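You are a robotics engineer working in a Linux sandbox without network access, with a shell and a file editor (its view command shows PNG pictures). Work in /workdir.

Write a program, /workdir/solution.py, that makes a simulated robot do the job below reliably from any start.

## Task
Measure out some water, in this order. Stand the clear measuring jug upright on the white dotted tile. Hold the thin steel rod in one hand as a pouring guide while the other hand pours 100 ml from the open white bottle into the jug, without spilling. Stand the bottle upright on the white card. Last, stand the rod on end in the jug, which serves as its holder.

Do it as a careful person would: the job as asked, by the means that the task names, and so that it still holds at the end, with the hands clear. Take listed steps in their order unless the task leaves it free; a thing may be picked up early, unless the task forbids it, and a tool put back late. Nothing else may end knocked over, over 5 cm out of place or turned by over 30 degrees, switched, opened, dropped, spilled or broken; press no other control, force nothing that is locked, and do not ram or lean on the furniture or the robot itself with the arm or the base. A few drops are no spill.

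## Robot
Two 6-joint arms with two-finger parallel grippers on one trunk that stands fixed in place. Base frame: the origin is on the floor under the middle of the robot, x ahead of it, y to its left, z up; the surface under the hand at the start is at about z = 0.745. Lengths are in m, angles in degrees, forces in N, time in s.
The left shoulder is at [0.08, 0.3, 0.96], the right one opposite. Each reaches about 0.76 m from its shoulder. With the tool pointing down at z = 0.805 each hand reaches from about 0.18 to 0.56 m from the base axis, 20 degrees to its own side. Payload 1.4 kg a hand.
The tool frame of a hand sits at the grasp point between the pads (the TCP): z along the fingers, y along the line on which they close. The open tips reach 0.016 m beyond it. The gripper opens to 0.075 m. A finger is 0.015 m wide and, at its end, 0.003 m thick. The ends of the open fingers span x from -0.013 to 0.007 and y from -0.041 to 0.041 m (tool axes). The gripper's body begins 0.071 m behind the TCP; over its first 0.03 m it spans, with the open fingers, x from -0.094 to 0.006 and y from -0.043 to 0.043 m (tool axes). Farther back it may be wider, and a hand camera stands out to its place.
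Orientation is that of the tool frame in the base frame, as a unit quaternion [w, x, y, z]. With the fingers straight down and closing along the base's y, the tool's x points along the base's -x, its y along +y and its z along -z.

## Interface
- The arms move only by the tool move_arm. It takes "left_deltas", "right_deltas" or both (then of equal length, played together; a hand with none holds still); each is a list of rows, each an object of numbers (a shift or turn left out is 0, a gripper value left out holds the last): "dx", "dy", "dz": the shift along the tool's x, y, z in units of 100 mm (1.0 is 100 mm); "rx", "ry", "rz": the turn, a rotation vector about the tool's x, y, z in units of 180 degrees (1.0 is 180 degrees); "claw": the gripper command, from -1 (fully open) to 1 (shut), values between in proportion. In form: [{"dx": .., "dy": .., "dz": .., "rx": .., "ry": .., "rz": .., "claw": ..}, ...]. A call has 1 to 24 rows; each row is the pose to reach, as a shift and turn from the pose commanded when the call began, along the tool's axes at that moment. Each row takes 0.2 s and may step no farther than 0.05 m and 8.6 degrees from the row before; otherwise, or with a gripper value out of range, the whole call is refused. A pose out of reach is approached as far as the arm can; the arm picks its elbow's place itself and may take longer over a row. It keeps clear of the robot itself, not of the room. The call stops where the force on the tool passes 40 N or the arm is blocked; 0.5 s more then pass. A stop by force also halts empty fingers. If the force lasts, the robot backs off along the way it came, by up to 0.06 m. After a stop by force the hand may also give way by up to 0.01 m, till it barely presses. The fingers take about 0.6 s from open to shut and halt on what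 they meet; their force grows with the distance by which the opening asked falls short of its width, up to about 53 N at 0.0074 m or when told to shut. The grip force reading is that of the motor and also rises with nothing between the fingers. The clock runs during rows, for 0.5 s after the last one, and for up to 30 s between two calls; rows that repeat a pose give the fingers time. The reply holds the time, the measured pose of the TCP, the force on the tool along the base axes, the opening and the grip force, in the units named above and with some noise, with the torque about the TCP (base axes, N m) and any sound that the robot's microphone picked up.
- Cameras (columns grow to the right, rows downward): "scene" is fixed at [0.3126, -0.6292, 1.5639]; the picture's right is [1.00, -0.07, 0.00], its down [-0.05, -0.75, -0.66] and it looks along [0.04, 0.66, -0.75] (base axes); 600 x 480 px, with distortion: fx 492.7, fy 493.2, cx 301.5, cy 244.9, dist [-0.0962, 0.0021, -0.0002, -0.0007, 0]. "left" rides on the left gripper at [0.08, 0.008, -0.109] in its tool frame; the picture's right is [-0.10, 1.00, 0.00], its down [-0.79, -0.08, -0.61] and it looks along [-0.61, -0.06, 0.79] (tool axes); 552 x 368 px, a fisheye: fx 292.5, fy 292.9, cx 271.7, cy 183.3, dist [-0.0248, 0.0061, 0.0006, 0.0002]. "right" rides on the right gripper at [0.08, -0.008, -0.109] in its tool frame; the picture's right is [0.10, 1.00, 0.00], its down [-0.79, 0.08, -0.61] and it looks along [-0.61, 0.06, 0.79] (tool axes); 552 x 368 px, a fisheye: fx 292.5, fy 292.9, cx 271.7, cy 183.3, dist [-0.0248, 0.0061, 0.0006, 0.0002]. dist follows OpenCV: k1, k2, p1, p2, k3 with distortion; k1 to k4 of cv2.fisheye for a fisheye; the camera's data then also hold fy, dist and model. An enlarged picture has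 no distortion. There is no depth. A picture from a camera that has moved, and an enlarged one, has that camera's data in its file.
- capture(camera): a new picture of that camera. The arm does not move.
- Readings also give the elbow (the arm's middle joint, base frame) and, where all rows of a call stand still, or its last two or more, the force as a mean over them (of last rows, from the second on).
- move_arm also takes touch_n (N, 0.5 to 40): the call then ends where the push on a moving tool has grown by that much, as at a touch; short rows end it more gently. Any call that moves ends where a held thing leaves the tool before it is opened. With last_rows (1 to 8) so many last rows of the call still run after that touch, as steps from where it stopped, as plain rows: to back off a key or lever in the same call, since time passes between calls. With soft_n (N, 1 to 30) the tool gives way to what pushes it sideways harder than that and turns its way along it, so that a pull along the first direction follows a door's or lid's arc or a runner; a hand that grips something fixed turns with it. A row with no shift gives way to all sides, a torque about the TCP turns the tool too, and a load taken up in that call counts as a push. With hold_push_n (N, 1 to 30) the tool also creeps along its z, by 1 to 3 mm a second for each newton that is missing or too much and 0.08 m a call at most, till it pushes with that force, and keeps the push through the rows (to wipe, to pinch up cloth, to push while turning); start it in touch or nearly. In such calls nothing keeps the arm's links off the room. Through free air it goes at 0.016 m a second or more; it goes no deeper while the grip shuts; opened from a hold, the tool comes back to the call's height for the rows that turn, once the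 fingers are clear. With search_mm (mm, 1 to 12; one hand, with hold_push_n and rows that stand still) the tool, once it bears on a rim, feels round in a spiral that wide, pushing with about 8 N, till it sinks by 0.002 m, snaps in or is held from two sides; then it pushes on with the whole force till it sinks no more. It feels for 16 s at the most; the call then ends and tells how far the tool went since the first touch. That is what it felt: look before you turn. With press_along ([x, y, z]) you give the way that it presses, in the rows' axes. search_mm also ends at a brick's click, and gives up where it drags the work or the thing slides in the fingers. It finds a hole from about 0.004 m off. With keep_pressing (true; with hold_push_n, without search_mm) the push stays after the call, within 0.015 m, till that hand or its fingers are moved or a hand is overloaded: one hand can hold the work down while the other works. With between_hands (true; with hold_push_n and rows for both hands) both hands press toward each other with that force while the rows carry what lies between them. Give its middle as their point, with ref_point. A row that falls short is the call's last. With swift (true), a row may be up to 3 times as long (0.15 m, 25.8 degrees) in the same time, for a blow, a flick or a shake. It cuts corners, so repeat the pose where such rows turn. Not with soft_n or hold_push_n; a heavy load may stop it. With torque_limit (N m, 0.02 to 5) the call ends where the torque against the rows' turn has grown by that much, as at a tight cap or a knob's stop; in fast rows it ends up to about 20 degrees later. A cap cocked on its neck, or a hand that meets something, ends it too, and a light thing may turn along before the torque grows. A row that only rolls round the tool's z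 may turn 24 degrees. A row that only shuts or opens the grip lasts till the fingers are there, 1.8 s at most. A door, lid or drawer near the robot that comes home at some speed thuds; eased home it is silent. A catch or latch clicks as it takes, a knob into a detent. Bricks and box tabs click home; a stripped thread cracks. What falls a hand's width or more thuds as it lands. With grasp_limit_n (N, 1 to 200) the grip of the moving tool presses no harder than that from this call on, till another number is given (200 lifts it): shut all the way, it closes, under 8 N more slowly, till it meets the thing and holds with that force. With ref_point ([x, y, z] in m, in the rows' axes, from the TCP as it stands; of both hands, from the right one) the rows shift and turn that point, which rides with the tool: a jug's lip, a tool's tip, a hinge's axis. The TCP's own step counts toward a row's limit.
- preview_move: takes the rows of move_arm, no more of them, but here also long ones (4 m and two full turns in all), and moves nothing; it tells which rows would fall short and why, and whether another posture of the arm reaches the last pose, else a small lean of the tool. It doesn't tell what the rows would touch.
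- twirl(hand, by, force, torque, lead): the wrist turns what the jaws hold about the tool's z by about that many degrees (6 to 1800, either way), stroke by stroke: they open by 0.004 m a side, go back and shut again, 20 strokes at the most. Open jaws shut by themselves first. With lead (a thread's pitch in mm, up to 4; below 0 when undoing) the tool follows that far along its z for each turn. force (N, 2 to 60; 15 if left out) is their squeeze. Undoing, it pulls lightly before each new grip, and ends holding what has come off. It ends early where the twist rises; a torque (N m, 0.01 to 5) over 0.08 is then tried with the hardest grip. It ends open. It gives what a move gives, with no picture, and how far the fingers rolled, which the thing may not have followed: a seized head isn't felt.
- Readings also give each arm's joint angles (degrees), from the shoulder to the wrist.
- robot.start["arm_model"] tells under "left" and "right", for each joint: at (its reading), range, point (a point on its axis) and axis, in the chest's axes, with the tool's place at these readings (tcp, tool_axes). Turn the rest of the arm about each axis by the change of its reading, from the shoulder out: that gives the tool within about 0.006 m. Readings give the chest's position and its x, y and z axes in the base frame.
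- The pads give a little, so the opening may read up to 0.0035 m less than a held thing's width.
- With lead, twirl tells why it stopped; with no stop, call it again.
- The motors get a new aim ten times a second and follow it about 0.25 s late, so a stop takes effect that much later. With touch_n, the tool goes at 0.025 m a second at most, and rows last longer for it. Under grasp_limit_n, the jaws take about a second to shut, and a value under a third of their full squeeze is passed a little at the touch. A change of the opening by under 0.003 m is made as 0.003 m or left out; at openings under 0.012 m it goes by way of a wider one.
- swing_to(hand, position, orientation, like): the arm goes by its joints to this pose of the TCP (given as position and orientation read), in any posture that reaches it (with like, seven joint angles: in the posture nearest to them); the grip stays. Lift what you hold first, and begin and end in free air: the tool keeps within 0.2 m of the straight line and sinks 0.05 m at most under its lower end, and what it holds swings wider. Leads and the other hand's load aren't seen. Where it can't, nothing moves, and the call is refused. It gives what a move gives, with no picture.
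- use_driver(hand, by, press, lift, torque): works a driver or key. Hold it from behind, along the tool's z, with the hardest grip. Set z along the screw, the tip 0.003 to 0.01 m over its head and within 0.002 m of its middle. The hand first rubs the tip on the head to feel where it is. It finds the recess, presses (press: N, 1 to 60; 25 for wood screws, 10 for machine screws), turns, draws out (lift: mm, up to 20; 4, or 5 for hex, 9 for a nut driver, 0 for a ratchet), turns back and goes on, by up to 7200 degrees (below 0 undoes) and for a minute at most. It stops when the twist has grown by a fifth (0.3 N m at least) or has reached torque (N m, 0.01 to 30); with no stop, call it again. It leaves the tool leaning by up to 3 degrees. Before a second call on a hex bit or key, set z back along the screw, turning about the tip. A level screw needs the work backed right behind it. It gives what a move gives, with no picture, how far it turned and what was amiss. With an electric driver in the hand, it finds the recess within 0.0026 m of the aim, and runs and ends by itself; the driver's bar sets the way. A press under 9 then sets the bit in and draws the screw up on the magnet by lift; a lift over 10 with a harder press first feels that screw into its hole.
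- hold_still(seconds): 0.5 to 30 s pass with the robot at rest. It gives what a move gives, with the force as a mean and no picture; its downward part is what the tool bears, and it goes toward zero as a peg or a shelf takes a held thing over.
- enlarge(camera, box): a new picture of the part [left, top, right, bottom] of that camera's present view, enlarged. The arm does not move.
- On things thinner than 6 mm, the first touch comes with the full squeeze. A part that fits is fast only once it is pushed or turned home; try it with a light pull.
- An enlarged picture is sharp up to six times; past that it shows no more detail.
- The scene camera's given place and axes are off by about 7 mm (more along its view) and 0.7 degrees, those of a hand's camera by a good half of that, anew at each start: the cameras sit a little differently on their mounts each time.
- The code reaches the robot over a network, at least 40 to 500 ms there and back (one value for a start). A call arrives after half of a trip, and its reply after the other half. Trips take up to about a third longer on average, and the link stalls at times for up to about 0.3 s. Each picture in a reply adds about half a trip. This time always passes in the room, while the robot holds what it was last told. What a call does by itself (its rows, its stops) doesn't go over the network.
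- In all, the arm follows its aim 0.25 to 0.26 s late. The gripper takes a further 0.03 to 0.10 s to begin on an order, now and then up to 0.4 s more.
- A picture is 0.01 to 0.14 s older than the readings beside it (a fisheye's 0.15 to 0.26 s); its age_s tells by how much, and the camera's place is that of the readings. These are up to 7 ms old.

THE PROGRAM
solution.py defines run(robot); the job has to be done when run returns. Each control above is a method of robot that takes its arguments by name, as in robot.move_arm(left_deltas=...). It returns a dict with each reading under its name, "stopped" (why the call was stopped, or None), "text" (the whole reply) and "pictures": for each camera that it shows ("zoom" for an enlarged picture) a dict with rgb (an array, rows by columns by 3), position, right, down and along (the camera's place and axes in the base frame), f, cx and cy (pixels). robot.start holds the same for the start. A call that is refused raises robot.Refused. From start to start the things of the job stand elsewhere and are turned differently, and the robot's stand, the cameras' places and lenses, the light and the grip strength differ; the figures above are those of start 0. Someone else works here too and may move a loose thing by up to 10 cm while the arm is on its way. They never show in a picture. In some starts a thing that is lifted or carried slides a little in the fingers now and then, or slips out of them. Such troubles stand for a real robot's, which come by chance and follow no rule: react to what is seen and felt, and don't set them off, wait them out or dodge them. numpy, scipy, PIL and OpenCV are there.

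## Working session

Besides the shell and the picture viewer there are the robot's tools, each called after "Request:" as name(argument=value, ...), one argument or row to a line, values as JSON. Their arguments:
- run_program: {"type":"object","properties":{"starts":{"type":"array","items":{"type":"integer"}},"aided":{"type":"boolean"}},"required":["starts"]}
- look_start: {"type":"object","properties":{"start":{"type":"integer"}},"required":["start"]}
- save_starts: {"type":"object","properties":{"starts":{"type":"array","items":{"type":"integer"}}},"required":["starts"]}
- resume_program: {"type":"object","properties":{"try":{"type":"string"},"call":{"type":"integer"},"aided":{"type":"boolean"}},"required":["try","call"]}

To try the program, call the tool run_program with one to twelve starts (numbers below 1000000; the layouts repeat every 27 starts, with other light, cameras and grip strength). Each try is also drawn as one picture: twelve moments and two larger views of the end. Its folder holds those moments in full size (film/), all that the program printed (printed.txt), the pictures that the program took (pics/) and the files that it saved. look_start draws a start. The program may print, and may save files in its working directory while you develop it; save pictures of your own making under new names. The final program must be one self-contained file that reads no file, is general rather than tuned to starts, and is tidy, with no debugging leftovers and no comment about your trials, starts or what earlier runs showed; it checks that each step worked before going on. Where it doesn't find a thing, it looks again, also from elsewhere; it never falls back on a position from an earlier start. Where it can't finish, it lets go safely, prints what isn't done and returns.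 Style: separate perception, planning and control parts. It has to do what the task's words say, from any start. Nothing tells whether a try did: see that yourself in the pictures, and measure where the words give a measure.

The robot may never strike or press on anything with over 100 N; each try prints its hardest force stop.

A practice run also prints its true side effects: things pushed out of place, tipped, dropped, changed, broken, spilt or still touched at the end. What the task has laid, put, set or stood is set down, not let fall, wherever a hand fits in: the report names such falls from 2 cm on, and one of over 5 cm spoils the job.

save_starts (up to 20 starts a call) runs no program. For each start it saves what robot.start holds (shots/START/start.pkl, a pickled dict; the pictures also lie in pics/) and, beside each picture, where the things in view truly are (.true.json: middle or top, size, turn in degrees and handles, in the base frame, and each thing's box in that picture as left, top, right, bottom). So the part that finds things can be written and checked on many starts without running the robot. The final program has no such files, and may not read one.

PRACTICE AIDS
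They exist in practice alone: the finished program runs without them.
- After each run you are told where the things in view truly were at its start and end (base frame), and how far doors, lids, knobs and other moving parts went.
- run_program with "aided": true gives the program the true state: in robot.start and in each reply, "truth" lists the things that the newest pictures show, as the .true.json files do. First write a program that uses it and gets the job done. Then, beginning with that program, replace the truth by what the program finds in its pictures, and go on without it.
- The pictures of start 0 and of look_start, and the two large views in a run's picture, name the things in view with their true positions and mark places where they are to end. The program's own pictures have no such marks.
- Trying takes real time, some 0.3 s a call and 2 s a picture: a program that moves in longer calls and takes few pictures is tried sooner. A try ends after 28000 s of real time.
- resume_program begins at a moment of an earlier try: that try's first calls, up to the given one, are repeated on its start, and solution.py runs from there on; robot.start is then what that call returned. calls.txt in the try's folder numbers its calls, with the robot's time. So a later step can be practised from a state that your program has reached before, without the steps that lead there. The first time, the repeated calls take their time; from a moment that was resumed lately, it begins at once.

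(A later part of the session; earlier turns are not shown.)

```bash
cd /workdir && cat src/40_planning.py src/44_moves.py
```

```text
# ======================================================================================
# Planning: free space
# ======================================================================================

# The arm as balls (x, y, z, radius) in the frames of its links.
LINK_BALLS = {1: [(0, 0, z, 0.038) for z in (0.1, 0.16, 0.22)],
              2: [(0, 0, 0, 0.05), (0.04, 0, 0.05, 0.045)] + [(x, 0, 0.06, 0.036) for x in (0.09, 0.14, 0.19, 0.245)],
              3: [(0.04, 0, 0.03, 0.035), (0.074, 0, 0.065, 0.04)]}
PALM_BALLS = ([(-0.044, 0, z, 0.032) for z in (-0.166, -0.135, -0.105)]
              + [(0.09, 0, -0.122, 0.023), (0.055, 0, -0.122, 0.01), (0.02, 0, -0.122, 0.01)]
              + [(x, y, -0.08, 0.019) for x in (-0.011, -0.044, -0.077) for y in (-0.027, 0, 0.027)])
FINGER_BALLS = [(0, 0.002, 0.01, 0.007), (-0.003, 0.004, -0.002, 0.009), (-0.006, 0.006, -0.016, 0.012),
                (-0.006, 0.011, -0.036, 0.014), (-0.027, 0.008, -0.03, 0.014), (-0.006, 0.014, -0.055, 0.016),
                (-0.035, 0.014, -0.052, 0.016), (-0.06, 0.016, -0.052, 0.013), (-0.085, 0.018, -0.053, 0.011)]


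def hand_balls(gap):
    return np.array(PALM_BALLS + [(x, side * (gap / 2 + y), z, r) for side in (-1, 1) for x, y, z, r in FINGER_BALLS])


def arm_balls(frames, hand):
    """Centres (..., n, 3) and radii of the balls that stand for the arm and for the hand with its load."""
    centres, radii = [], []
    for link, balls in [*LINK_BALLS.items(), (5, hand)]:
        balls, frame = np.array(balls, float), frames[..., link, :, :]
        centres.append(balls[:, :3] @ np.swapaxes(frame[..., :3, :3], -1, -2) + frame[..., None, :3, 3])
        radii.append(balls[:, 3])
    return np.concatenate(centres, -2), np.concatenate(radii)


def block(low, high):
    """An obstacle is a function that gives the distance of points from it."""
    middle, half = (np.array(high) + low) / 2, (np.array(high) - low) / 2

    def distance(points):
        out = np.abs(points - middle) - half
        return norm(np.maximum(out, 0)) + np.minimum(out.max(-1), 0)
    return distance


def post(place, radius, top):
    def distance(points):
        out = np.stack([norm(points[..., :2] - place[:2]) - radius, points[..., 2] - top], -1)
        return norm(np.maximum(out, 0)) + np.minimum(out.max(-1), 0)
    return distance


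def cluster(balls):
    centres, radii = balls[:, :3], balls[:, 3]

    def distance(points):
        square = (points ** 2).sum(-1)[..., None] - 2 * points @ centres.T + (centres ** 2).sum(-1)
        return (np.sqrt(np.maximum(square, 0)) - radii).min(-1)
    return distance


def shell(pose, outline):
    """A thin wall that comes from turning an outline of (radius, height) points about the z axis."""
    back, starts, steps = inverse(pose), outline[:-1], np.diff(outline, axis=0)

    def distance(points):
        local = apply(back, points)
        off = np.stack([norm(local[..., :2]), local[..., 2]], -1)[..., None, :] - starts
        share = np.clip((off * steps).sum(-1) / (steps ** 2).sum(-1), 0, 1)
        return norm(off - share[..., None] * steps).min(-1)
    return distance


def widened(obstacle, margin):
    return lambda points: obstacle(points) - margin


def bench_top(points):
    return points[..., 2] - BENCH


def furniture(bench_edge):
    """The robot's stand and mast, and the wall and the wall cupboard behind the bench's front edge."""
    return [block([-0.08, -0.44, 0], [0.175, 0.44, 0.86]), post(np.array([-0.047, 0]), 0.035, 2.0),
            block([bench_edge + 0.44, -2, 0], [2, 2, 2]), block([bench_edge + 0.2, -0.08, 1.145], [2, 2, 2])]


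def obstacles(scene, without=()):
    out = [bench_top, *furniture(scene.bench_edge)]
    for name, pose in scene.poses.items():
        if name in without:
            continue
        if name == "jug":
            out += [shell(pose, JUG_OUTLINE), cluster(placed(pose, JUG_FITTINGS))]
        elif name == "bottle":
            out.append(widened(cluster(placed(pose, BOTTLE_BALLS)), 0.005))
        elif name == "rod":
            out.append(cluster(placed(pose, ROD_BALLS)))
        elif name in ("tile", "cap"):
            out.append(post(pose[:3, 3], 0.07 if name == "tile" else CAP_RADIUS, TILE_TOP))
    return out


def connect(start, goal, stops, free):
    """A way to the goal through one of the stops, or else two, along which each leg is free; or None."""
    early, late = [], []
    for stop in stops:
        leaves, arrives = free(start, stop), free(stop, goal)
        if leaves and arrives:
            return [stop, goal]
        early += [stop] * bool(leaves)
        late += [stop] * bool(arrives)
    return next(([first, second, goal] for first in early[:20] for second in late[:20] if free(first, second)), None)


def in_sight(eyes, targets, blockers):
    """For each eye and target, whether nothing lies between them."""
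    share = np.linspace(0.04, 0.9, 24)[:, None]
    points = eyes[:, None, None] * share + np.asarray(targets)[:, None] * (1 - share)
    return np.min([blocker(points).min(-1) for blocker in blockers], 0) > 0.002


class Space:
    """What one arm, with a given hand and load, may do among obstacles."""

    def __init__(self, model, hand, obstacles):
        self.model, self.hand, self.obstacles = model, hand, obstacles

    def clearance(self, joints):
        """Distance from the nearest obstacle; negative where the posture is out of reach."""
        joints = np.asarray(joints)
        reached = self.model.slack(joints) >= 0
        out = np.full(joints.shape[:-1], -1.0)
        if reached.any():
            frames = self.model.frames(joints[reached])
            centres, radii = arm_balls(frames, self.hand)
            # The base joint would have to race if the wrist came close to its axis.
            off_axis = (frames[:, 4, :3, 3] - frames[:, 0, :3, 3])[:, None] @ frames[:, 0, :3, :1]
            out[reached] = np.min([off_axis.ravel() - 0.07]
                                  + [(obstacle(centres) - radii).min(-1) for obstacle in self.obstacles], 0)
        return out

    def room(self, tools):
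        """How much room there is at these poses of the tool, both from obstacles and from joint limits."""
        joints = self.model.solve(tools)
        return np.minimum(self.clearance(joints), 0.2 * self.model.slack(joints))

    def room_to_approach(self, tools, distance):
        return np.min([self.room(backed(tools, share * distance)) for share in (0, 0.5, 1)], 0)

    def with_hand(self, gap, load=np.empty((0, 4))):
        return Space(self.model, np.vstack([hand_balls(gap), load]), self.obstacles)

    def with_obstacles(self, *more):
        return Space(self.model, self.hand, [*self.obstacles, *more])

    def as_obstacle(self, joints):
        return cluster(np.c_[arm_balls(self.model.frames(joints), self.hand)])

    def level_way(self, start, goal, margin=0.012):
        """Poses of the tool that lead from start to goal, turning about the vertical only, or None."""
        ends = self.room(np.array([start, goal])) - 0.002

        def free(a, b):
            tools = line(a, b, 0.015, rad(6))
            allowed = [end + 0.1 * norm(tools[:, :3, 3] - at[:3, 3]) for end, at in zip(ends, (start, goal))]
            return (self.room(tools) >= np.minimum(margin, np.minimum(*allowed))).all()

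        if ends.min() < -0.02:
            return None
        if free(start, goal):
            return [goal]
        count = 1200
        spread = RANDOM.uniform(0.2, 1, (count, 1))
        away = spread * RANDOM.normal(size=(count, 3)) * [0.1, 0.1, 0.05]
        away[:, 2] = np.abs(away[:, 2])
        stops = shift(away) @ blend(start, goal, RANDOM.uniform(0, 1, count))
        stops[:, :3, :3] = (turn(Z, spread[:, 0] * RANDOM.normal(0, 0.5, count)) @ stops)[:, :3, :3]
        stops = stops[self.room(stops) >= margin + 0.002]
        detour = sum(norm(stops[:, :3, 3] - end[:3, 3]) for end in (start, goal)) + stops[:, 2, 3]
        return connect(start, goal, stops[np.argsort(detour)][:250], free)

    def route(self, start, goal, margin=0.025):
        """Joint postures that lead from start to goal, or None."""
        start = np.clip(start, JOINT_LOW + self.model.zeros + 1e-6, JOINT_HIGH + self.model.zeros - 1e-6)
        ends = self.clearance([start, goal]) - 0.002

        def free(a, b):
            joints = np.linspace(a, b, int(np.abs(b - a).max() / 0.04) + 2)
            allowed = [end + 0.04 * np.abs(joints - at).max(1) for end, at in zip(ends, (start, goal))]
            return (self.clearance(joints) >= np.minimum(margin, np.minimum(*allowed))).all()

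        if free(start, goal):
            return [goal]
        spread = RANDOM.uniform(0.1, 0.9, (500, 1))
        stops = start + (goal - start) * RANDOM.uniform(0, 1, (500, 1)) + spread * RANDOM.normal(size=(500, 6))
        stops = stops[self.clearance(stops) >= margin]
        stops = stops[np.argsort(norm(stops - start) + norm(stops - goal))]
        return connect(start, goal, stops, free)

    def viewpoints(self, target, radius, distances, elevations, margin=0.03):
        """Postures from which a ball round the target shows whole, beyond the fingertips."""
        count = 6000
        distance, elevation = RANDOM.uniform(*distances, count), RANDOM.uniform(*elevations, count)
        azimuth, spin = RANDOM.uniform(-math.pi, math.pi, (2, count))
        spare = np.maximum(rad(14) - radius / distance, 0)
        across, down = RANDOM.uniform(-0.4, 0.4, count), rad(-22) + spare * RANDOM.uniform(-1, 1, count)
        cameras = (tool_pose(target, azimuth, elevation, spin) @ shift(np.outer(-distance, UP))
                   @ turn(Y, -across) @ turn(X, down))
        joints = self.model.solve(cameras @ inverse(self.model.mount))
        return joints[self.clearance(joints) >= margin]


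def varied(postures, start, count):
    """Postures as unlike each other as may be, in an order that makes for short ways."""
    chosen = [postures[norm(postures - start).argmin()]]
    weights = np.array([1, 1.5, 1.5, 1.2, 1.2, 0.6])
    while len(chosen) < count:
        chosen.append(postures[np.min([norm((postures - c) * weights) for c in chosen], 0).argmax()])
    tour = [start]
    while chosen:
        tour.append(chosen.pop(int(np.argmin([np.abs(c - tour[-1]).max() for c in chosen]))))
    return tour[1:]


def arm_views(model, postures, start, target, count):
    """Postures, each near the one before, from which the target is seen closely and from different sides."""
    rays = (model.tool(postures) @ model.mount)[:, :3, 3] - target
    chosen, apart = [], np.full(len(postures), rad(45))
    for _ in range(min(count, len(postures))):
        index = (4 * apart - 4 * norm(rays) - 2 * np.abs(unit(rays)[:, 2] - 0.8) - 0.4 * np.abs(postures - start).max(1)).argmax()
        apart = np.minimum(apart, np.arccos(np.clip(unit(rays) @ unit(rays[index]), -1, 1)))
        start = postures[index]
        chosen.append(start)
    return chosen


# ======================================================================================
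# Planning: the moves of the job
# ======================================================================================

CARRY = 0.028  # things are carried this far above what they stand on
OPENING = {"jug": 0.035, "bottle": FULL_GAP, "rod": 0.03}
WIDTH = {"jug": 0.008, "bottle": 2 * BOTTLE_RADIUS, "rod": 2 * ROD_RADIUS}
APPROACH = {"jug": 0.06, "bottle": 0.06, "rod": 0.06}
ROD_IN_LINE = shift([0, 0, PAD_DEPTH + ROD_PINCH]) @ turn(Y, math.pi)  # the rod's pose in the hand that guides
ROD_ENTRY = 0.05  # the rod goes this far along its axis to come to the bottle's lip
ROD_RELEASE = 0.022  # the opening that lets go of it inside the jug
# Grasps of the bottle, the handiest first: pitch, height, roll.
BOTTLE_GRASPS = ((25, 0.08, 0), (20, 0.085, 0), (15, 0.09, 0), (30, 0.08, 0), (25, 0.085, 180), (35, 0.08, 180), (38, 0.072, 0))
POUR_TILTS = rad([0, 25, 45, 68, 83, 98])


def best_first(scores, count):
    """Indices of the best scores, as far as they are positive."""
    order = np.argsort(-scores.ravel())[:count]
    return [np.unravel_index(k, scores.shape) for k in order if scores.flat[k] > 0]


def liking(room, wish, ample=0.025):
    """Score that is positive where there is any room, and weighs more room against other wishes."""
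    return np.where(room > 0.002, 1 + np.minimum(room, ample) / ample + 0.1 * wish, 0)


def loaded(space, name, in_hand):
    return space.with_hand(WIDTH[name], placed(in_hand, BALLS[name]))


def plan_jug_grasp(space, jug, target):
    """Score and pose (in the jug's frame) of the best pinch on the rim that can take the jug to the target."""
    angle, side, pitch = grid(rad(np.r_[-135:-44:15, 45:136:15]), (-1, 1), rad([30, 45, 60, 75, 90]))
    height = JUG_HEIGHT - 0.015
    grasps = (turn(Z, angle) @ shift([jug_radius(height), 0, height]) @ turn(Y, JUG_TAPER)
              @ tool_pose([0, 0, 0], side * math.pi / 2, pitch))
    room = space.with_hand(OPENING["jug"]).room_to_approach(jug @ grasps, APPROACH["jug"])
    found = []
    for index in best_first(liking(room, pitch - np.abs(np.cos(angle))), 30):
        plan = plan_set_down(space, "jug", inverse(grasps[index]), raised(jug, CARRY) @ grasps[index], target, False)
        if plan:
            found.append((plan[0] + liking(room[index], pitch[index] - abs(math.cos(angle[index]))), grasps[index]))
    for score, grasp in sorted(found, key=lambda entry: -entry[0])[:6]:
        if plan_set_down(space, "jug", inverse(grasp), raised(jug, CARRY) @ grasp, target):
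            return score, grasp
    return None


def plan_set_down(space, name, in_hand, start, target, with_way=True):
    """Score, final pose of the tool and the way to above it, for standing a held thing on the target."""
    yaws = rad(np.arange(-180, 180, 7.5))
    tools = shift(target) @ turn(Z, yaws) @ inverse(in_hand)
    carrying = loaded(space, name, in_hand)
    room = np.minimum(space.with_hand(OPENING[name]).room_to_approach(tools, APPROACH[name]),
                      carrying.room(raised(tools, CARRY)))
    # The jug's handle is to point away from where the bottle will pour.
    wish = np.minimum(3 * np.cos(yaws - rad(90)), 0.5) if name == "jug" else 0
    scores = liking(room, wish - norm(difference(tools, start)[0]), 0.02)
    for index in best_first(scores, 8)[::2]:
        way = carrying.level_way(start, raised(tools[index], CARRY)) if with_way else []
        if way is not None:
            return scores[index], tools[index], way
    return None


def rod_pinch(rods, pitch, roll, along=ROD_PINCH):
    """Tool that pinches the rod, pitched towards its foot, with the fingers closing level."""
    azimuth = np.arctan2(-rods[..., 1, 2], -rods[..., 0, 2])
    return backed(tool_pose(rods[..., :3, 3] + along * rods[..., :3, 2], azimuth, pitch, roll), PAD_DEPTH)


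def rod_raising(rods, pitch, roll, count):
    """Poses of the tool that swing a loosely pinched rod into line with the fingers.

    The rod's foot stays on the bench while its other end is lifted and the hand then tips over.
    """
    top, stage = rad(42), np.linspace(0, 2, count)
    rises, pitches = np.interp(stage, [0, 1], [0, top]), np.interp(stage, [0, 1, 2], [pitch, math.pi / 2, top])
    lifted = rods[..., None, :, :] @ shift([ROD_FOOT, 0, 0]) @ turn(Y, -rises) @ shift([-ROD_FOOT, 0, 0])
    return rod_pinch(lifted, pitches, roll)


def room_to_pinch(space, tools):
    """The room for pinching the lying rod, for which the fingertips go down to the bench."""
    above = space.with_hand(OPENING["rod"]).room_to_approach(raised(tools, 0.014), APPROACH["rod"])
    return np.minimum(above, 0.2 * space.model.slack(space.model.solve(tools)))


def room_to_raise(space, rods, pitch, roll):
    tools = rod_raising(rods, pitch, roll, 7)
    after = np.concatenate([tools[..., 1:, :, :], raised(tools[..., -1:, :, :], CARRY)], -3)
    return np.minimum(room_to_pinch(space, tools[..., 0, :, :]), space.with_hand(WIDTH["rod"]).room(after).min(-1))


ROD_GRASPS = list(zip(*grid(rad([90, 78, 102]), (0, math.pi))))


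def plan_rod_raising(space, rod):
    """Poses of the tool from the pinch to the raised rod, or None if there is no room for that where it lies."""
    scores = np.array([liking(room_to_raise(space, rod, pitch, roll) - 0.003, -8 * abs(pitch - math.pi / 2), 0.008)
                       for pitch, roll in ROD_GRASPS])
    return rod_raising(rod, *ROD_GRASPS[scores.argmax()], 25) if scores.max() > 0 else None


def plan_rod_shift(space, scene):
    """Pinch on the rod, and the way to a place on the bench where there is room to raise it; or None."""
    rod = scene["rod"]
    x, y, yaw = grid(scene.bench_edge + np.arange(0.08, 0.32, 0.04), np.arange(0.05, 0.42, 0.04), rad(np.arange(0, 360, 20)))
    places = lying_rod(np.c_[x, y], yaw)
    room = np.maximum(*(room_to_raise(space, places, math.pi / 2, roll) for roll in (0, math.pi)))
    ends = places[:, None] @ np.array([(0, 0, 0, 1), (0, 0, ROD_LENGTH, 1)])[:, :, None]
    room = np.where(ends[:, :, 0, 0].min(1) > scene.bench_edge + 0.05, room, 0)
    grasps = list(zip(*grid(rad([90, 78, 102, 66, 114]), (0, math.pi), (0.07, 0.04, 0.1, ROD_PINCH))))
    rooms = np.array([room_to_pinch(space, rod_pinch(rod, *grasp)) for grasp in grasps])
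    for (choice,) in best_first(liking(rooms, -np.arange(len(grasps)) / 10, 0.012), 10):
        pinch, tools = rod_pinch(rod, *grasps[choice]), rod_pinch(places, *grasps[choice])
        carrying = loaded(space, "rod", inverse(pinch) @ rod)
        spin, way = difference(tools, pinch)
        fits = np.min([room, room_to_pinch(space, tools), carrying.room(raised(tools, 0.012))], 0)
        for index in best_first(liking(fits - 0.006, -norm(spin) - 8 * norm(way), 0.004), 10):
            way = carrying.level_way(raised(pinch, CARRY), raised(tools[index], CARRY))
            if way:
                return pinch, tools[index], way
    return None


def plan_rod_rest(space, jug, in_hand):
    """Poses of the tool with the rod over the jug's mouth, and standing inside it, about to lean on the wall; or None."""
    carrying, opened = loaded(space, "rod", in_hand), space.with_hand(ROD_RELEASE)
    bearing, gap, spin = grid(rad(np.arange(0, 360, 10)), (0.01, 0.014, 0.02), rad(np.arange(0, 360, 15)))
    for margin, lean in zip(*grid((0.006, 0.003), rad([11, 15, 19, 23, 26, 29]))):
        out = JUG_RIM - ROD_RADIUS - gap - (JUG_HEIGHT - JUG_FLOOR) * np.tan(lean)
        tools = leaning_rod(jug[:3, 3] + out[:, None] * heading(bearing), bearing, lean) @ turn(Z, spin) @ inverse(in_hand)
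        room = np.minimum(opened.room_to_approach(tools, APPROACH["rod"]), carrying.room(raised(tools, CARRY)))
        for (index,) in best_first((room >= margin) * (1 + room - 2 * gap), 30):
            for more, inward in zip(*grid(rad([0, 10, 20, 30]), (0.08, 0.04, 0))):
                mouth = jug[:3, 3] + (JUG_HEIGHT + 0.012) * UP + (out[index] - inward * more) * heading(bearing[index])
                entry = leaning_rod(mouth, bearing[index], lean + more) @ turn(Z, spin[index]) @ inverse(in_hand)
                if carrying.room(entry) > 2 * margin and carrying.room(line(entry, raised(tools[index], CARRY))).min() > margin - 0.001:
                    return entry, tools[index]
    return None


@dataclass
class Pour:
    """How the bottle is tipped over the jug."""
    mouth: np.ndarray  # the middle of the jug's mouth
    bearing: float  # the way in which the bottle points
    back: float  # how far its lip stays short of the middle

    def bottle(self, tilt):
        """The bottle's pose at this tilt; upright, it stands off beside the jug."""
        rise = np.interp(tilt, rad([0, 40, 68]), [0.01, 0.025, 0])
        clear = (self.height + rise) * np.sin(tilt) - (BOTTLE_RADIUS - BOTTLE_LIP + 0.012)
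        back = np.maximum(JUG_RIM - clear / np.maximum(np.cos(tilt), 1e-3), self.back)
        return (shift(self.mouth) @ turn(Z, self.bearing) @ shift(np.stack([-back, 0 * back, self.height + rise], -1))
                @ turn(Y, tilt) @ shift([-BOTTLE_LIP, 0, -BOTTLE_HEIGHT]))

    @property
    def height(self):
        return (BOTTLE_RADIUS - BOTTLE_LIP + 0.012 + (JUG_RIM - self.back) * math.cos(rad(68))) / math.sin(rad(68))

    @property
    def lip(self):
        return self.mouth + self.height * UP - self.back * heading(self.bearing)


def pours(space, jug, in_hand):
    """Ways of pouring, best first: score, the pour, and the bottle's pose in the hand turned about its axis to suit."""
    carrying, found = loaded(space, "bottle", in_hand), []
    across = math.atan2(*inverse(in_hand)[1::-1, 2])
    spins = rad(np.arange(-90, 91, 7.5))
    turned = in_hand @ turn(Z, across - spins + math.pi / 2)
    for bearing, back in zip(*grid(rad(np.arange(40, 171, 10)), (-0.012, 0.003, 0.018))):
        pour = Pour(jug[:3, 3] + JUG_HEIGHT * UP, bearing, back)
        room = carrying.room(pour.bottle(POUR_TILTS)[:, None] @ inverse(turned))
        scores = liking(room.min(0), -np.abs(spins - rad(20)), 0.012)
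        found += [(scores[index], pour, turned[index]) for index in best_first(scores, 2)]
    return sorted(found, key=lambda entry: -entry[0])


def dots_in_sight(model, tools, dots, blockers):
    """How many of the tile's dots the hand's camera sees from these poses of the tool."""
    cameras = tools @ model.mount
    local = (dots - cameras[:, None, :3, 3]) @ cameras[:, :3, :3]
    in_picture = (np.abs(np.arctan2(local[..., :2], local[..., 2:])) < rad([46, 32])).all(-1)
    return (in_picture & in_sight(cameras[:, :3, 3], dots, blockers)).sum(-1)


def guide_pose(pour, slant, veer, spin, below):
    """The rod just before the lip, with so much of it below, slanting so that the water falls onto it."""
    frame = shift(pour.lip + (ROD_RADIUS + 0.003) / np.cos(slant)[..., None] * heading(pour.bearing))
    return frame @ turn(Z, pour.bearing + veer) @ turn(Y, slant) @ turn(Z, spin) @ shift(np.outer(-below, UP))


def plan_guide(space, pouring, pour, bottle_in_hand, rod_in_hand, dots):
    """Score and pose of the hand that holds the rod to the bottle's lip and sees the dots under the jug."""
    slant, veer, spin, below = grid(rad([18, 26, 34, 42]), rad([-36, -18, 0, 18, 36]), rad(np.arange(0, 360, 15)), (0.084, 0.096))
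    rods = guide_pose(pour, slant, veer, spin, below)
    tools = rods @ inverse(rod_in_hand)
    bottles = pour.bottle(POUR_TILTS)
    others = [pouring.as_obstacle(joints) for joints in pouring.model.solve(bottles @ inverse(bottle_in_hand))]
    room = loaded(space, "rod", rod_in_hand).room_to_approach(tools, ROD_ENTRY)
    good = np.flatnonzero(room > 0.002)
    if len(good):
        room[good] = np.minimum(room[good], space.with_hand(WIDTH["rod"]).with_obstacles(*others).room(tools[good]))
    found = []
    for index in best_first(liking(room, -8 * slant - np.abs(veer), 0.007), 40):
        blockers = [others[3], others[-1], cluster(placed(rods[index], ROD_BALLS)),
                    cluster(placed(tools[index], hand_balls(WIDTH["rod"])[len(PALM_BALLS):]))]
        seen = dots_in_sight(space.model, tools[index][None], dots, blockers)[0]
        if seen >= 14:
            found.append((liking(room[index], seen / 5 - 8 * slant[index] - abs(veer[index]), 0.007), tools[index]))
    return max(found, key=lambda entry: entry[0], default=None)


def guided_pours(guiding, pouring, jug, bottle_in_hand, rod_in_hand, dots):
    """Plans, best first: the pour, the bottle's pose in the hand turned to suit it, and the pose of the hand with the rod."""
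    plans = []
    for score, pour, turned in pours(pouring, jug, bottle_in_hand)[:40]:
        guide = plan_guide(guiding, loaded(pouring, "bottle", turned), pour, turned, rod_in_hand, dots)
        if guide:
            plans.append((score + guide[0], pour, turned, guide[1]))
        if len(plans) >= 8:
            break
    return [plan[1:] for plan in sorted(plans, key=lambda plan: -plan[0])]


def bottle_grasps(space, bottle, card):
    """Poses of the tool that grip the bottle, first those that are best for standing it on the card."""
    yaws, plans = rad(np.arange(-180, 180, 5)), []
    for rank, (pitch, height, roll) in enumerate(BOTTLE_GRASPS):
        grasp = tool_pose(height * UP, 0, rad(pitch), rad(roll))
        tools = shift(bottle[:3, 3]) @ turn(Z, yaws) @ grasp
        room = space.with_hand(FULL_GAP).room_to_approach(tools, APPROACH["bottle"])
        joints = np.nan_to_num(space.model.solve(tools))
        scores = liking(room, -np.abs(joints[:, 4]) - 0.7 * rank, 0.015)
        if scores.max() > 0:
            tool = tools[scores.argmax()]
            can_put = plan_set_down(space, "bottle", inverse(grasp), raised(tool, CARRY), card, False)
            plans.append((scores.max() + (can_put[0] if can_put else -1), tool))
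    return [tool for _, tool in sorted(plans, key=lambda plan: -plan[0])]


def bottle_holds(tilts):
    """Millilitres that the bottle can hold at these tilts."""
    heights = np.arange(0.003, BOTTLE_HEIGHT, 0.002)
    radii = np.interp(heights, [0.126, 0.163], [BOTTLE_RADIUS - 0.001, BOTTLE_LIP - 0.001])
    level = ((BOTTLE_HEIGHT - heights) / np.tan(np.asarray(tilts))[..., None] - BOTTLE_LIP + 0.001) / radii
    level = np.clip(level, -1, 1)
    return 1e6 * 0.002 * (radii ** 2 * (np.arccos(-level) + level * np.sqrt(1 - level ** 2))).sum(-1)


def tilt_to_pour(tilt, millilitres):
    """The tilt at which a bottle that is brim-full at this tilt has lost so much."""
    tilts = np.linspace(rad(30), POUR_TILTS[-1], 200)
    return float(np.interp(millilitres - bottle_holds(tilt), -bottle_holds(tilts), tilts))
```

```bash
cd /workdir && cat src/25_things.py src/30_views.py src/32_tile.py src/34_outlines.py
```

```text
# ======================================================================================
# The things. Each has its frame at the middle of its foot, with z upward when it stands.
# ======================================================================================

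BENCH, BENCH_DEPTH = 0.745, 0.42
TILE_TOP = BENCH + 0.016
CARD_TOP = BENCH + 0.002
CARD_HALF = np.array([0.0635, 0.038])
CAP_RADIUS = 0.018

# The jug's x axis points to its handle.
JUG_HEIGHT, JUG_FLOOR, JUG_FOOT, JUG_RIM = 0.145, 0.003, 0.0495, 0.06
JUG_TAPER = math.atan2(JUG_RIM - JUG_FOOT, JUG_HEIGHT)
JUG_OUTLINE = np.array([(0, 0), (JUG_FOOT, 0), (JUG_RIM, JUG_HEIGHT)])
JUG_FITTINGS = np.array([(-0.06, 0, 0.136, 0.012), (0.068, 0, 0.133, 0.011), (0.082, 0, 0.133, 0.011)]
                        + [(0.094, 0, z, 0.012) for z in np.linspace(0.038, 0.128, 7)])

BOTTLE_HEIGHT, BOTTLE_RADIUS, BOTTLE_LIP = 0.188, 0.034, 0.014
BOTTLE_BALLS = np.array([(0, 0, z, 0.035) for z in np.linspace(0.035, 0.124, 5)]
                        + [(0, 0, 0.15, 0.022), (0, 0, 0.172, 0.018)]
                        + [(0.024 * math.cos(a), 0.024 * math.sin(a), 0.011, 0.011) for a in np.arange(8) * math.pi / 4])

# The rod's foot is its thick end.
ROD_LENGTH, ROD_FOOT, ROD_RADIUS = 0.15, 0.009, 0.0055
ROD_PINCH, PAD_DEPTH = 0.13, 0.0095  # where along it the rod is pinched, and how far beyond the TCP
ROD_BALLS = np.array([(0, 0, z, 0.01 if z < 0.03 else 0.0065) for z in np.linspace(0.007, 0.145, 18)])


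def jug_radius(height):
    return JUG_FOOT + height * math.tan(JUG_TAPER)


JUG_BALLS = np.vstack([JUG_FITTINGS, [(*point, 0.012) for z in (0.012, 0.05, 0.09, 0.133)
                                      for point in ring([0, 0, z], jug_radius(z) - 0.01, 14)]])
HEIGHTS = {"jug": JUG_HEIGHT, "bottle": BOTTLE_HEIGHT, "rod": ROD_LENGTH}
BALLS = {"jug": JUG_BALLS, "bottle": BOTTLE_BALLS, "rod": ROD_BALLS}


def lying_rod(middle, yaw):
    """Pose of the rod on the bench, with its thin end towards the yaw."""
    pose = turn(Z, yaw) @ shift([0, 0, BENCH + 0.0074]) @ turn(Y, rad(91.6)) @ shift([0, 0, -ROD_LENGTH / 2])
    pose[..., :2, 3] += np.asarray(middle)[..., :2]
    return pose


def leaning_rod(place, bearing, lean):
    """Pose of the rod on the floor of a jug whose foot is level with this place, leaning towards the bearing."""
    return shift(place + JUG_FLOOR * UP) @ turn(Z, bearing) @ shift([ROD_FOOT, 0, 0]) @ turn(Y, lean) @ shift([-ROD_FOOT, 0, 0])


def middle_of(name, pose):
    return apply(pose, HEIGHTS.get(name, 0) / 2 * UP)


def apart(name, pose, other):
    return norm(middle_of(name, pose) - middle_of(name, other))


def placed(pose, balls):
    return np.c_[apply(pose, balls[:, :3]), balls[:, 3]]


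@dataclass
class Scene:
    """Where things were last seen."""
    bench_edge: float = 0.19
    poses: dict = field(default_factory=dict)

    def __getitem__(self, name):
        return self.poses[name]

    def place(self, name):
        return self.poses[name][:3, 3]

    def dots(self):
        return self.poses["tile"] @ shift(-TILE_MIDDLE)

    def landing(self, name, pose):
        """Where a thing comes to rest if it falls straight down from this pose."""
        if name == "rod":
            return lying_rod(middle_of(name, pose), math.atan2(pose[1, 2], pose[0, 2]))
        over_tile = norm((pose[:3, 3] - self.place("tile"))[:2]) < 0.045
        return shift([*pose[:2, 3], TILE_TOP if over_tile else BENCH]) @ turn(Z, yaw_of(pose))


# ======================================================================================
# Perception: pictures
# ======================================================================================

def gripper_outlines(gap):
    """Convex pieces of the gripper that its own camera sees, in the tool frame."""
    pieces = [[(x, y, z) for x in (-0.094, 0.006) for y in (-0.047, 0.047) for z in (-0.1, -0.069)]]
    for side in (-1, 1):
        shape = [(0.006, 0, 0.016), (-0.008, 0, 0.016), (0.006, 0.005, 0.016), (0.006, 0.011, -0.012),
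                 (0.006, 0.027, -0.048), (0.006, 0.028, -0.07), (0.006, -0.001, -0.07), (-0.05, -0.001, -0.04)]
        pieces.append([(x, side * (gap / 2 + y), z) for x, y, z in shape])
    return [np.array(piece) for piece in pieces]


class View:
    """A picture from a hand's camera, with the camera's true pose."""

    def __init__(self, picture, model, gap):
        self.rgb = picture["rgb"]
        self.size = np.array(self.rgb.shape[1::-1])
        self.focal = np.array([picture["f"], picture.get("fy", picture["f"])])
        self.centre = np.array([picture["cx"], picture["cy"]])
        self.fisheye = np.array(picture["dist"], float) if picture.get("model") == "fisheye" else None
        self.model, self.gap, self.fields = model, gap, {}
        self.read_tool = camera_pose(picture) @ inverse(model.read_mount)
        self.locate()

    def locate(self):
        self.tool = self.model.tool(self.model.true_joints(self.read_tool))
        self.pose = self.tool @ self.model.mount
        self.eye = self.pose[:3, 3]
        self.free = np.ones(self.rgb.shape[:2], np.uint8)
        for piece in gripper_outlines(self.gap):
            self.hide(apply(self.tool, piece), 0.002)

    def hide(self, points, margin=0.0):
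        """Mark the convex outline of these points as not to be used."""
        pixels = self.project(points)
        if np.isfinite(pixels).all():
            outline = cv2.convexHull(np.clip(pixels, -5000, 5000).astype(np.int32))
            width = round(2 * margin * self.focal[0] / norm(points.mean(0) - self.eye))
            cv2.fillConvexPoly(self.free, outline, 0)
            cv2.polylines(self.free, [outline], True, 0, max(1, min(width, 100)))

    def project(self, points):
        local = (np.asarray(points, float) - self.eye) @ self.pose[:3, :3]
        if self.fisheye is None:
            scale = 1 / np.where(local[..., 2] > 0.005, local[..., 2], np.nan)
        else:
            off_axis = norm(local[..., :2]) + 1e-12
            angle = np.arctan2(off_axis, local[..., 2])
            scale = angle * np.polyval([*self.fisheye[::-1], 1], np.minimum(angle, 1.6) ** 2) / off_axis
        return self.centre + self.focal * local[..., :2] * scale[..., None]

    def normalised(self, pixels):
        flat = (np.asarray(pixels, float).reshape(-1, 2) - self.centre) / self.focal
        if self.fisheye is None:
            return flat
        return cv2.fisheye.undistortPoints(flat[:, None], np.eye(3), self.fisheye)[:, 0]

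    def rays(self, pixels):
        flat = self.normalised(pixels)
        return unit(np.c_[flat, np.ones(len(flat))] @ self.pose[:3, :3].T)

    def on_level(self, pixels, height):
        rays = self.rays(pixels)
        return self.eye + rays * ((height - self.eye[2]) / rays[:, 2:])

    def usable(self, pixels):
        inside = ((pixels >= 1) & (pixels <= self.size - 2)).all(-1)
        if self.fisheye is not None:
            inside &= norm(pixels - self.centre) < 1.02 * self.focal[0]
        index = np.where(inside[..., None], pixels + 0.5, 0).astype(int)
        return inside & (self.free[index[..., 1], index[..., 0]] > 0)

    def box_round(self, points):
        """Square part of this picture that holds the points, as far as they are in it."""
        pixels = np.clip(self.project(points), 0, self.size)
        low, high = np.nanmin(pixels, 0), np.nanmax(pixels, 0)
        side = int(np.clip((high - low).max(), self.size[0] / 6, self.size[1]))
        corner = np.clip((low + high - side) / 2, 0, self.size - side).astype(int)
        return [int(v) for v in (*corner, *(corner + side))]


def camera_pose(picture):
    pose = shift(picture["position"])
    pose[:3, :3] = Rotation.from_matrix(np.array([picture["right"], picture["down"], picture["along"]]).T).as_matrix()
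    return pose


def sample(image, pixels):
    """Bilinear look-up in an image at an array of pixel positions."""
    flat = np.nan_to_num(pixels, nan=-1.0).astype(np.float32).reshape(-1, 2)
    count = len(flat)
    flat = np.pad(flat, ((0, -count % 1024), (0, 0))).reshape(-1, 1024, 2)
    values = cv2.remap(image, flat, None, cv2.INTER_LINEAR, borderMode=cv2.BORDER_REPLICATE)
    return values.reshape((-1,) + image.shape[2:])[:count].reshape(pixels.shape[:-1] + image.shape[2:])


def blur(image, sigma):
    return cv2.GaussianBlur(image, (0, 0), sigma)


def grey(view):
    return view.rgb.astype(np.float32).mean(2)


# ======================================================================================
# Perception: the tile
# ======================================================================================

DOT_PITCH, DOT_RADIUS = 0.012, 0.0023
TILE_DOTS = np.array([[(i - 3) * DOT_PITCH, (j - 2.5) * DOT_PITCH, 0] for i in range(7) for j in range(6)])
TILE_MIDDLE = np.array([0, -0.0085, 0])  # from the middle of the dots, towards the lettering


def dark_spots(view, near, reach=0.12, step=0.0005):
    """Places, level with the tile's top, of spots that look like its dots."""
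    points = sheet(shift([near[0], near[1], TILE_TOP]), reach, step)
    pixels = view.project(points)
    light = blur(np.log(sample(grey(view), pixels) + 10), 0.7 * DOT_RADIUS / step)
    xx, yy, xy = (cv2.Sobel(light, cv2.CV_32F, *order, scale=0.25) for order in ((2, 0), (0, 2), (1, 1)))
    strength = ((xx + yy) / 2 - np.hypot((xx - yy) / 2, xy)) * (DOT_RADIUS / step) ** 2
    peaks = (strength == cv2.dilate(strength, np.ones((13, 13)))) & (strength > 0.03) & view.usable(pixels)
    return points[peaks][np.argsort(-strength[peaks])[:150]]


def dot_lattice(spots):
    """Places of all of TILE_DOTS, up to a half turn, if enough of the spots lie in that pattern."""
    places = spots[:, :2]
    apart = norm(places[:, None] - places)
    for seed in np.argsort(np.abs(np.sort(apart, 1)[:, 1:5] - DOT_PITCH).sum(1))[:15]:
        steps = places[np.argsort(apart[seed])[1:5]] - places[seed]
        areas = steps[0, 0] * steps[:, 1] - steps[0, 1] * steps[:, 0]
        if not 0.6 < areas.max() / DOT_PITCH ** 2 < 1.6:
            continue
        cells = (places - places[seed]) @ np.linalg.inv(np.array([steps[0], steps[areas.argmax()]]))
        for reach, slack in ((1, 0.25), (2, 0.25), (3, 0.15), (6, 0.12), (6, 0.1)):
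            whole = np.round(cells)
            fits = (np.abs(cells - whole).max(1) < slack) & (np.abs(whole).max(1) <= reach)
            mapping = cv2.findHomography(places[fits], whole[fits])[0] if fits.sum() >= 6 else None
            if mapping is None:
                break
            cells = cv2.perspectiveTransform(places[None], mapping)[0]
        else:
            pattern = TILE_DOTS[:, :2] / DOT_PITCH + [3, 2.5]
            trials = np.array([turned + [i, j] for turned in (pattern, pattern[:, ::-1] * [-1, 1])
                               for i in range(-6, 7) for j in range(-6, 7)])
            counts = (norm(trials[:, :, None] - whole[fits]) < 0.1).any(2).sum(1)
            second, best = np.argsort(counts)[-2:]
            if counts[best] >= max(30, counts[second] + 3):
                found = cv2.perspectiveTransform(trials[best][None], np.linalg.inv(mapping))[0]
                return np.c_[found, spots[0, 2] + 0 * found[:, 0]]
    return None


def dot_offsets(image, pixels_of):
    """How far each dot lies from where it is expected, and how dark it is against the tile.

    pixels_of gives the pixels at which points in the frame of the dots are expected.
    """
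    window = sheet(np.eye(4), 0.0048, 0.0003).reshape(-1, 3)
    window = window[norm(window) < 0.0048]
    rim = norm(window) > 0.0038
    plane = np.c_[window[:, :2], np.ones(len(window))]
    light = sample(image, pixels_of(TILE_DOTS[:, None] + window))
    dark = 1 - light / np.maximum(light[:, rim] @ np.linalg.pinv(plane[rim]).T @ plane.T, 1)
    depth = np.percentile(dark, 93, axis=1, keepdims=True)
    weight = np.clip(dark / np.maximum(depth, 1e-3), 0.25, 0.75) - 0.25 + 1e-9
    offsets = weight @ window / weight.sum(1, keepdims=True)
    inside = norm(window - offsets[:, None]) < DOT_RADIUS
    is_round = np.abs(2 * weight - inside).sum(1) < 0.5 * inside.sum(1)
    return offsets, np.where(is_round, depth[:, 0], 0)


def pose_from_dots(view, dots, pixels):
    flat = view.normalised(pixels)
    _, spin, way = cv2.solvePnP(dots, flat, np.eye(3), None, flags=cv2.SOLVEPNP_IPPE)
    spin, way = cv2.solvePnPRefineLM(dots, flat, np.eye(3), None, spin, way)
    return view.pose @ twist(spin.ravel(), way.ravel())


def find_dots(view, near):
    """Pose of the tile's dots, up to a half turn, or None."""
    spots = dark_spots(view, near)
    dots = dot_lattice(spots) if len(spots) >= 30 else None
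    if dots is None:
        return None
    pose, image = pose_from_dots(view, TILE_DOTS, view.project(dots)), grey(view)
    for slack in (0.001, 0.0004, 0.00025):
        offsets, depth = dot_offsets(image, lambda points: view.project(apply(pose, points)))
        pixels = view.project(apply(pose, TILE_DOTS + offsets))
        good = (depth > 0.05) & (norm(offsets) < slack) & view.usable(pixels)
        if good.sum() < 28:
            return None
        pose = pose_from_dots(view, TILE_DOTS[good], pixels[good])
    return pose


def lettering_evidence(view, dots):
    """Positive if the tile reaches farther beyond its dots on the side of TILE_MIDDLE than on the other."""
    strips = np.array([[(x, y, 0) for x in np.linspace(-0.04, 0.04, 17)] for y in (-0.055, 0.055)])
    light = np.median(sample(grey(view), view.project(apply(dots, strips))), 1)
    return math.log((light[0] + 1) / (light[1] + 1))


def tile_from_dots(dots, views, before=None):
    """Pose of the tile's top, given that of its dots up to a half turn, and perhaps where it was before."""
    dots = shift([*dots[:2, 3], TILE_TOP]) @ turn(Z, yaw_of(dots))
    evidence = sum(np.clip(lettering_evidence(view, dots), -0.5, 0.5) for view in views)
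    if before is not None and norm(apply(before, -TILE_MIDDLE) - dots[:3, 3]) < 0.006:
        evidence += 2 * before[:3, 0] @ dots[:3, 0]
    return dots @ turn(Z, 0.0 if evidence > 0 else math.pi) @ shift(TILE_MIDDLE)


# ======================================================================================
# Perception: matching the outlines of round things
# ======================================================================================

def edge_field(view, spread):
    """Direction of the edges as a doubled angle, faint edges counting almost as much as strong ones."""
    if spread not in view.fields:
        light = blur(np.log(grey(view) + 12), 1.0 if view.fisheye is not None else 1.5)
        dx, dy = cv2.Scharr(light, cv2.CV_32F, 1, 0), cv2.Scharr(light, cv2.CV_32F, 0, 1)
        power = dx * dx + dy * dy
        noise = 10 * np.percentile(power[view.free > 0], 35) + 1e-6
        view.fields[spread] = blur(np.dstack([dx * dx - dy * dy, 2 * dx * dy]) / (power + noise)[..., None], spread)
    return view.fields[spread]


@dataclass
class Lathe:
    """A thing that is round about its z axis."""
    sides: tuple  # straight stretches of its outline: radius, height, radius, height, number of points
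    rims: tuple = ()  # circles: radius, height, number of points, whether the far half shows too

    def outline(self, eyes):
        """Points (n, m, 3) on the outline seen from these places, and the outline's direction there."""
        distance, azimuth = norm(eyes[:, :2])[:, None], np.arctan2(eyes[:, 1], eyes[:, 0])[:, None]
        points, tangents = [], []
        for r0, z0, r1, z1, count in self.sides:
            slope, share = (r1 - r0) / (z1 - z0), (np.arange(count) + 0.5)[:, None] / count
            half = np.arccos(np.clip((r0 + slope * (eyes[:, 2:] - z0)) / distance, -1, 1))
            for out in (heading(azimuth - half), heading(azimuth + half)):
                points.append((r0 + share * (r1 - r0)) * out + (z0 + share * (z1 - z0)) * UP)
                tangents.append(np.broadcast_to(slope * out + UP, points[-1].shape))
        for radius, height, count, whole in self.rims:
            angles = azimuth + ((np.arange(count) + 0.5) / count - 0.5) * (2 * math.pi if whole else rad(140))
            points.append(radius * heading(angles) + height * UP)
            tangents.append(heading(angles + math.pi / 2))
        return np.concatenate(points, 1), np.concatenate(tangents, 1)


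@dataclass
class Rectangle:
    half: np.ndarray

    def outline(self, eyes):
        corners = np.array([(1, 1, 0), (-1, 1, 0), (-1, -1, 0), (1, -1, 0)]) * [*self.half, 0]
        sides = np.roll(corners, -1, 0) - corners
        points = (corners + np.linspace(0.05, 0.95, 12)[:, None, None] * sides).reshape(-1, 3)
        return np.tile(points, (len(eyes), 1, 1)), np.tile(unit(sides), (len(eyes), 12, 1))


def edge_match(view, points, tangents, blur_size):
    """For each row of points: the summed agreement with the picture's edges, and how many points show."""
    pixels = view.project(points)
    along = np.nan_to_num(unit(view.project(points + 0.001 * tangents) - pixels))
    spread = blur_size * view.focal[0] / norm(points.reshape(-1, 3).mean(0) - view.eye)
    edges = sample(edge_field(view, max(0.5, 2 ** (round(2 * math.log2(spread)) / 2))), pixels)
    match = edges[..., 0] * (along[..., 1] ** 2 - along[..., 0] ** 2) - edges[..., 1] * 2 * along[..., 0] * along[..., 1]
    shows = view.usable(pixels)
    return (match * shows).sum(-1), shows.sum(-1)


def outline_score(shape, poses, views, blur_size):
    """Mean agreement of the pictures with the shape at each of the poses; what is hidden counts against it."""
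    total, shown = 0.0, 0
    for view in views:
        turns, places = poses[:, :3, :3], poses[:, :3, 3]
        points, tangents = shape.outline(((view.eye - places)[:, None] @ turns)[:, 0])
        back = np.swapaxes(turns, 1, 2)
        match, count = edge_match(view, points @ back + places[:, None], tangents @ back, blur_size)
        total, shown = total + match, shown + count
    return total / (shown + 0.25 * points.shape[1] * math.sqrt(len(views)))


def fit(shape, views, guess, reach, frame=None, caution=0.004):
    """The pose near the guess at which the shape matches the pictures best, and how well it does.

    reach tells how far it may turn about, and shift along, the axes of the frame; going that far costs the caution.
    """
    frame = shift(guess[:3, 3]) if frame is None else frame
    reach = np.array(reach, float)
    count = 40 + 12 * np.count_nonzero(reach) ** 2

    def poses(values):
        return frame @ twist(values[:, :3] * reach[:3], values[:, 3:] * reach[3:]) @ inverse(frame) @ guess

    middle, spread = np.zeros(6), 0.3 * np.eye(6)
    for blur_size in np.geomspace(max(0.001, reach[3:].max() / 4), 0.0005, 11):
        trials = RANDOM.multivariate_normal(middle, spread, count)
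        scores = outline_score(shape, poses(trials), views, blur_size) - caution * (trials ** 2).sum(1)
        best = trials[np.argsort(-scores)[:count // 8]]
        middle, spread = best.mean(0), 0.25 * spread + 0.9 * np.cov(best.T)
    pose = poses(middle[None])
    return pose[0], outline_score(shape, pose, views, 0.0007)[0]
```

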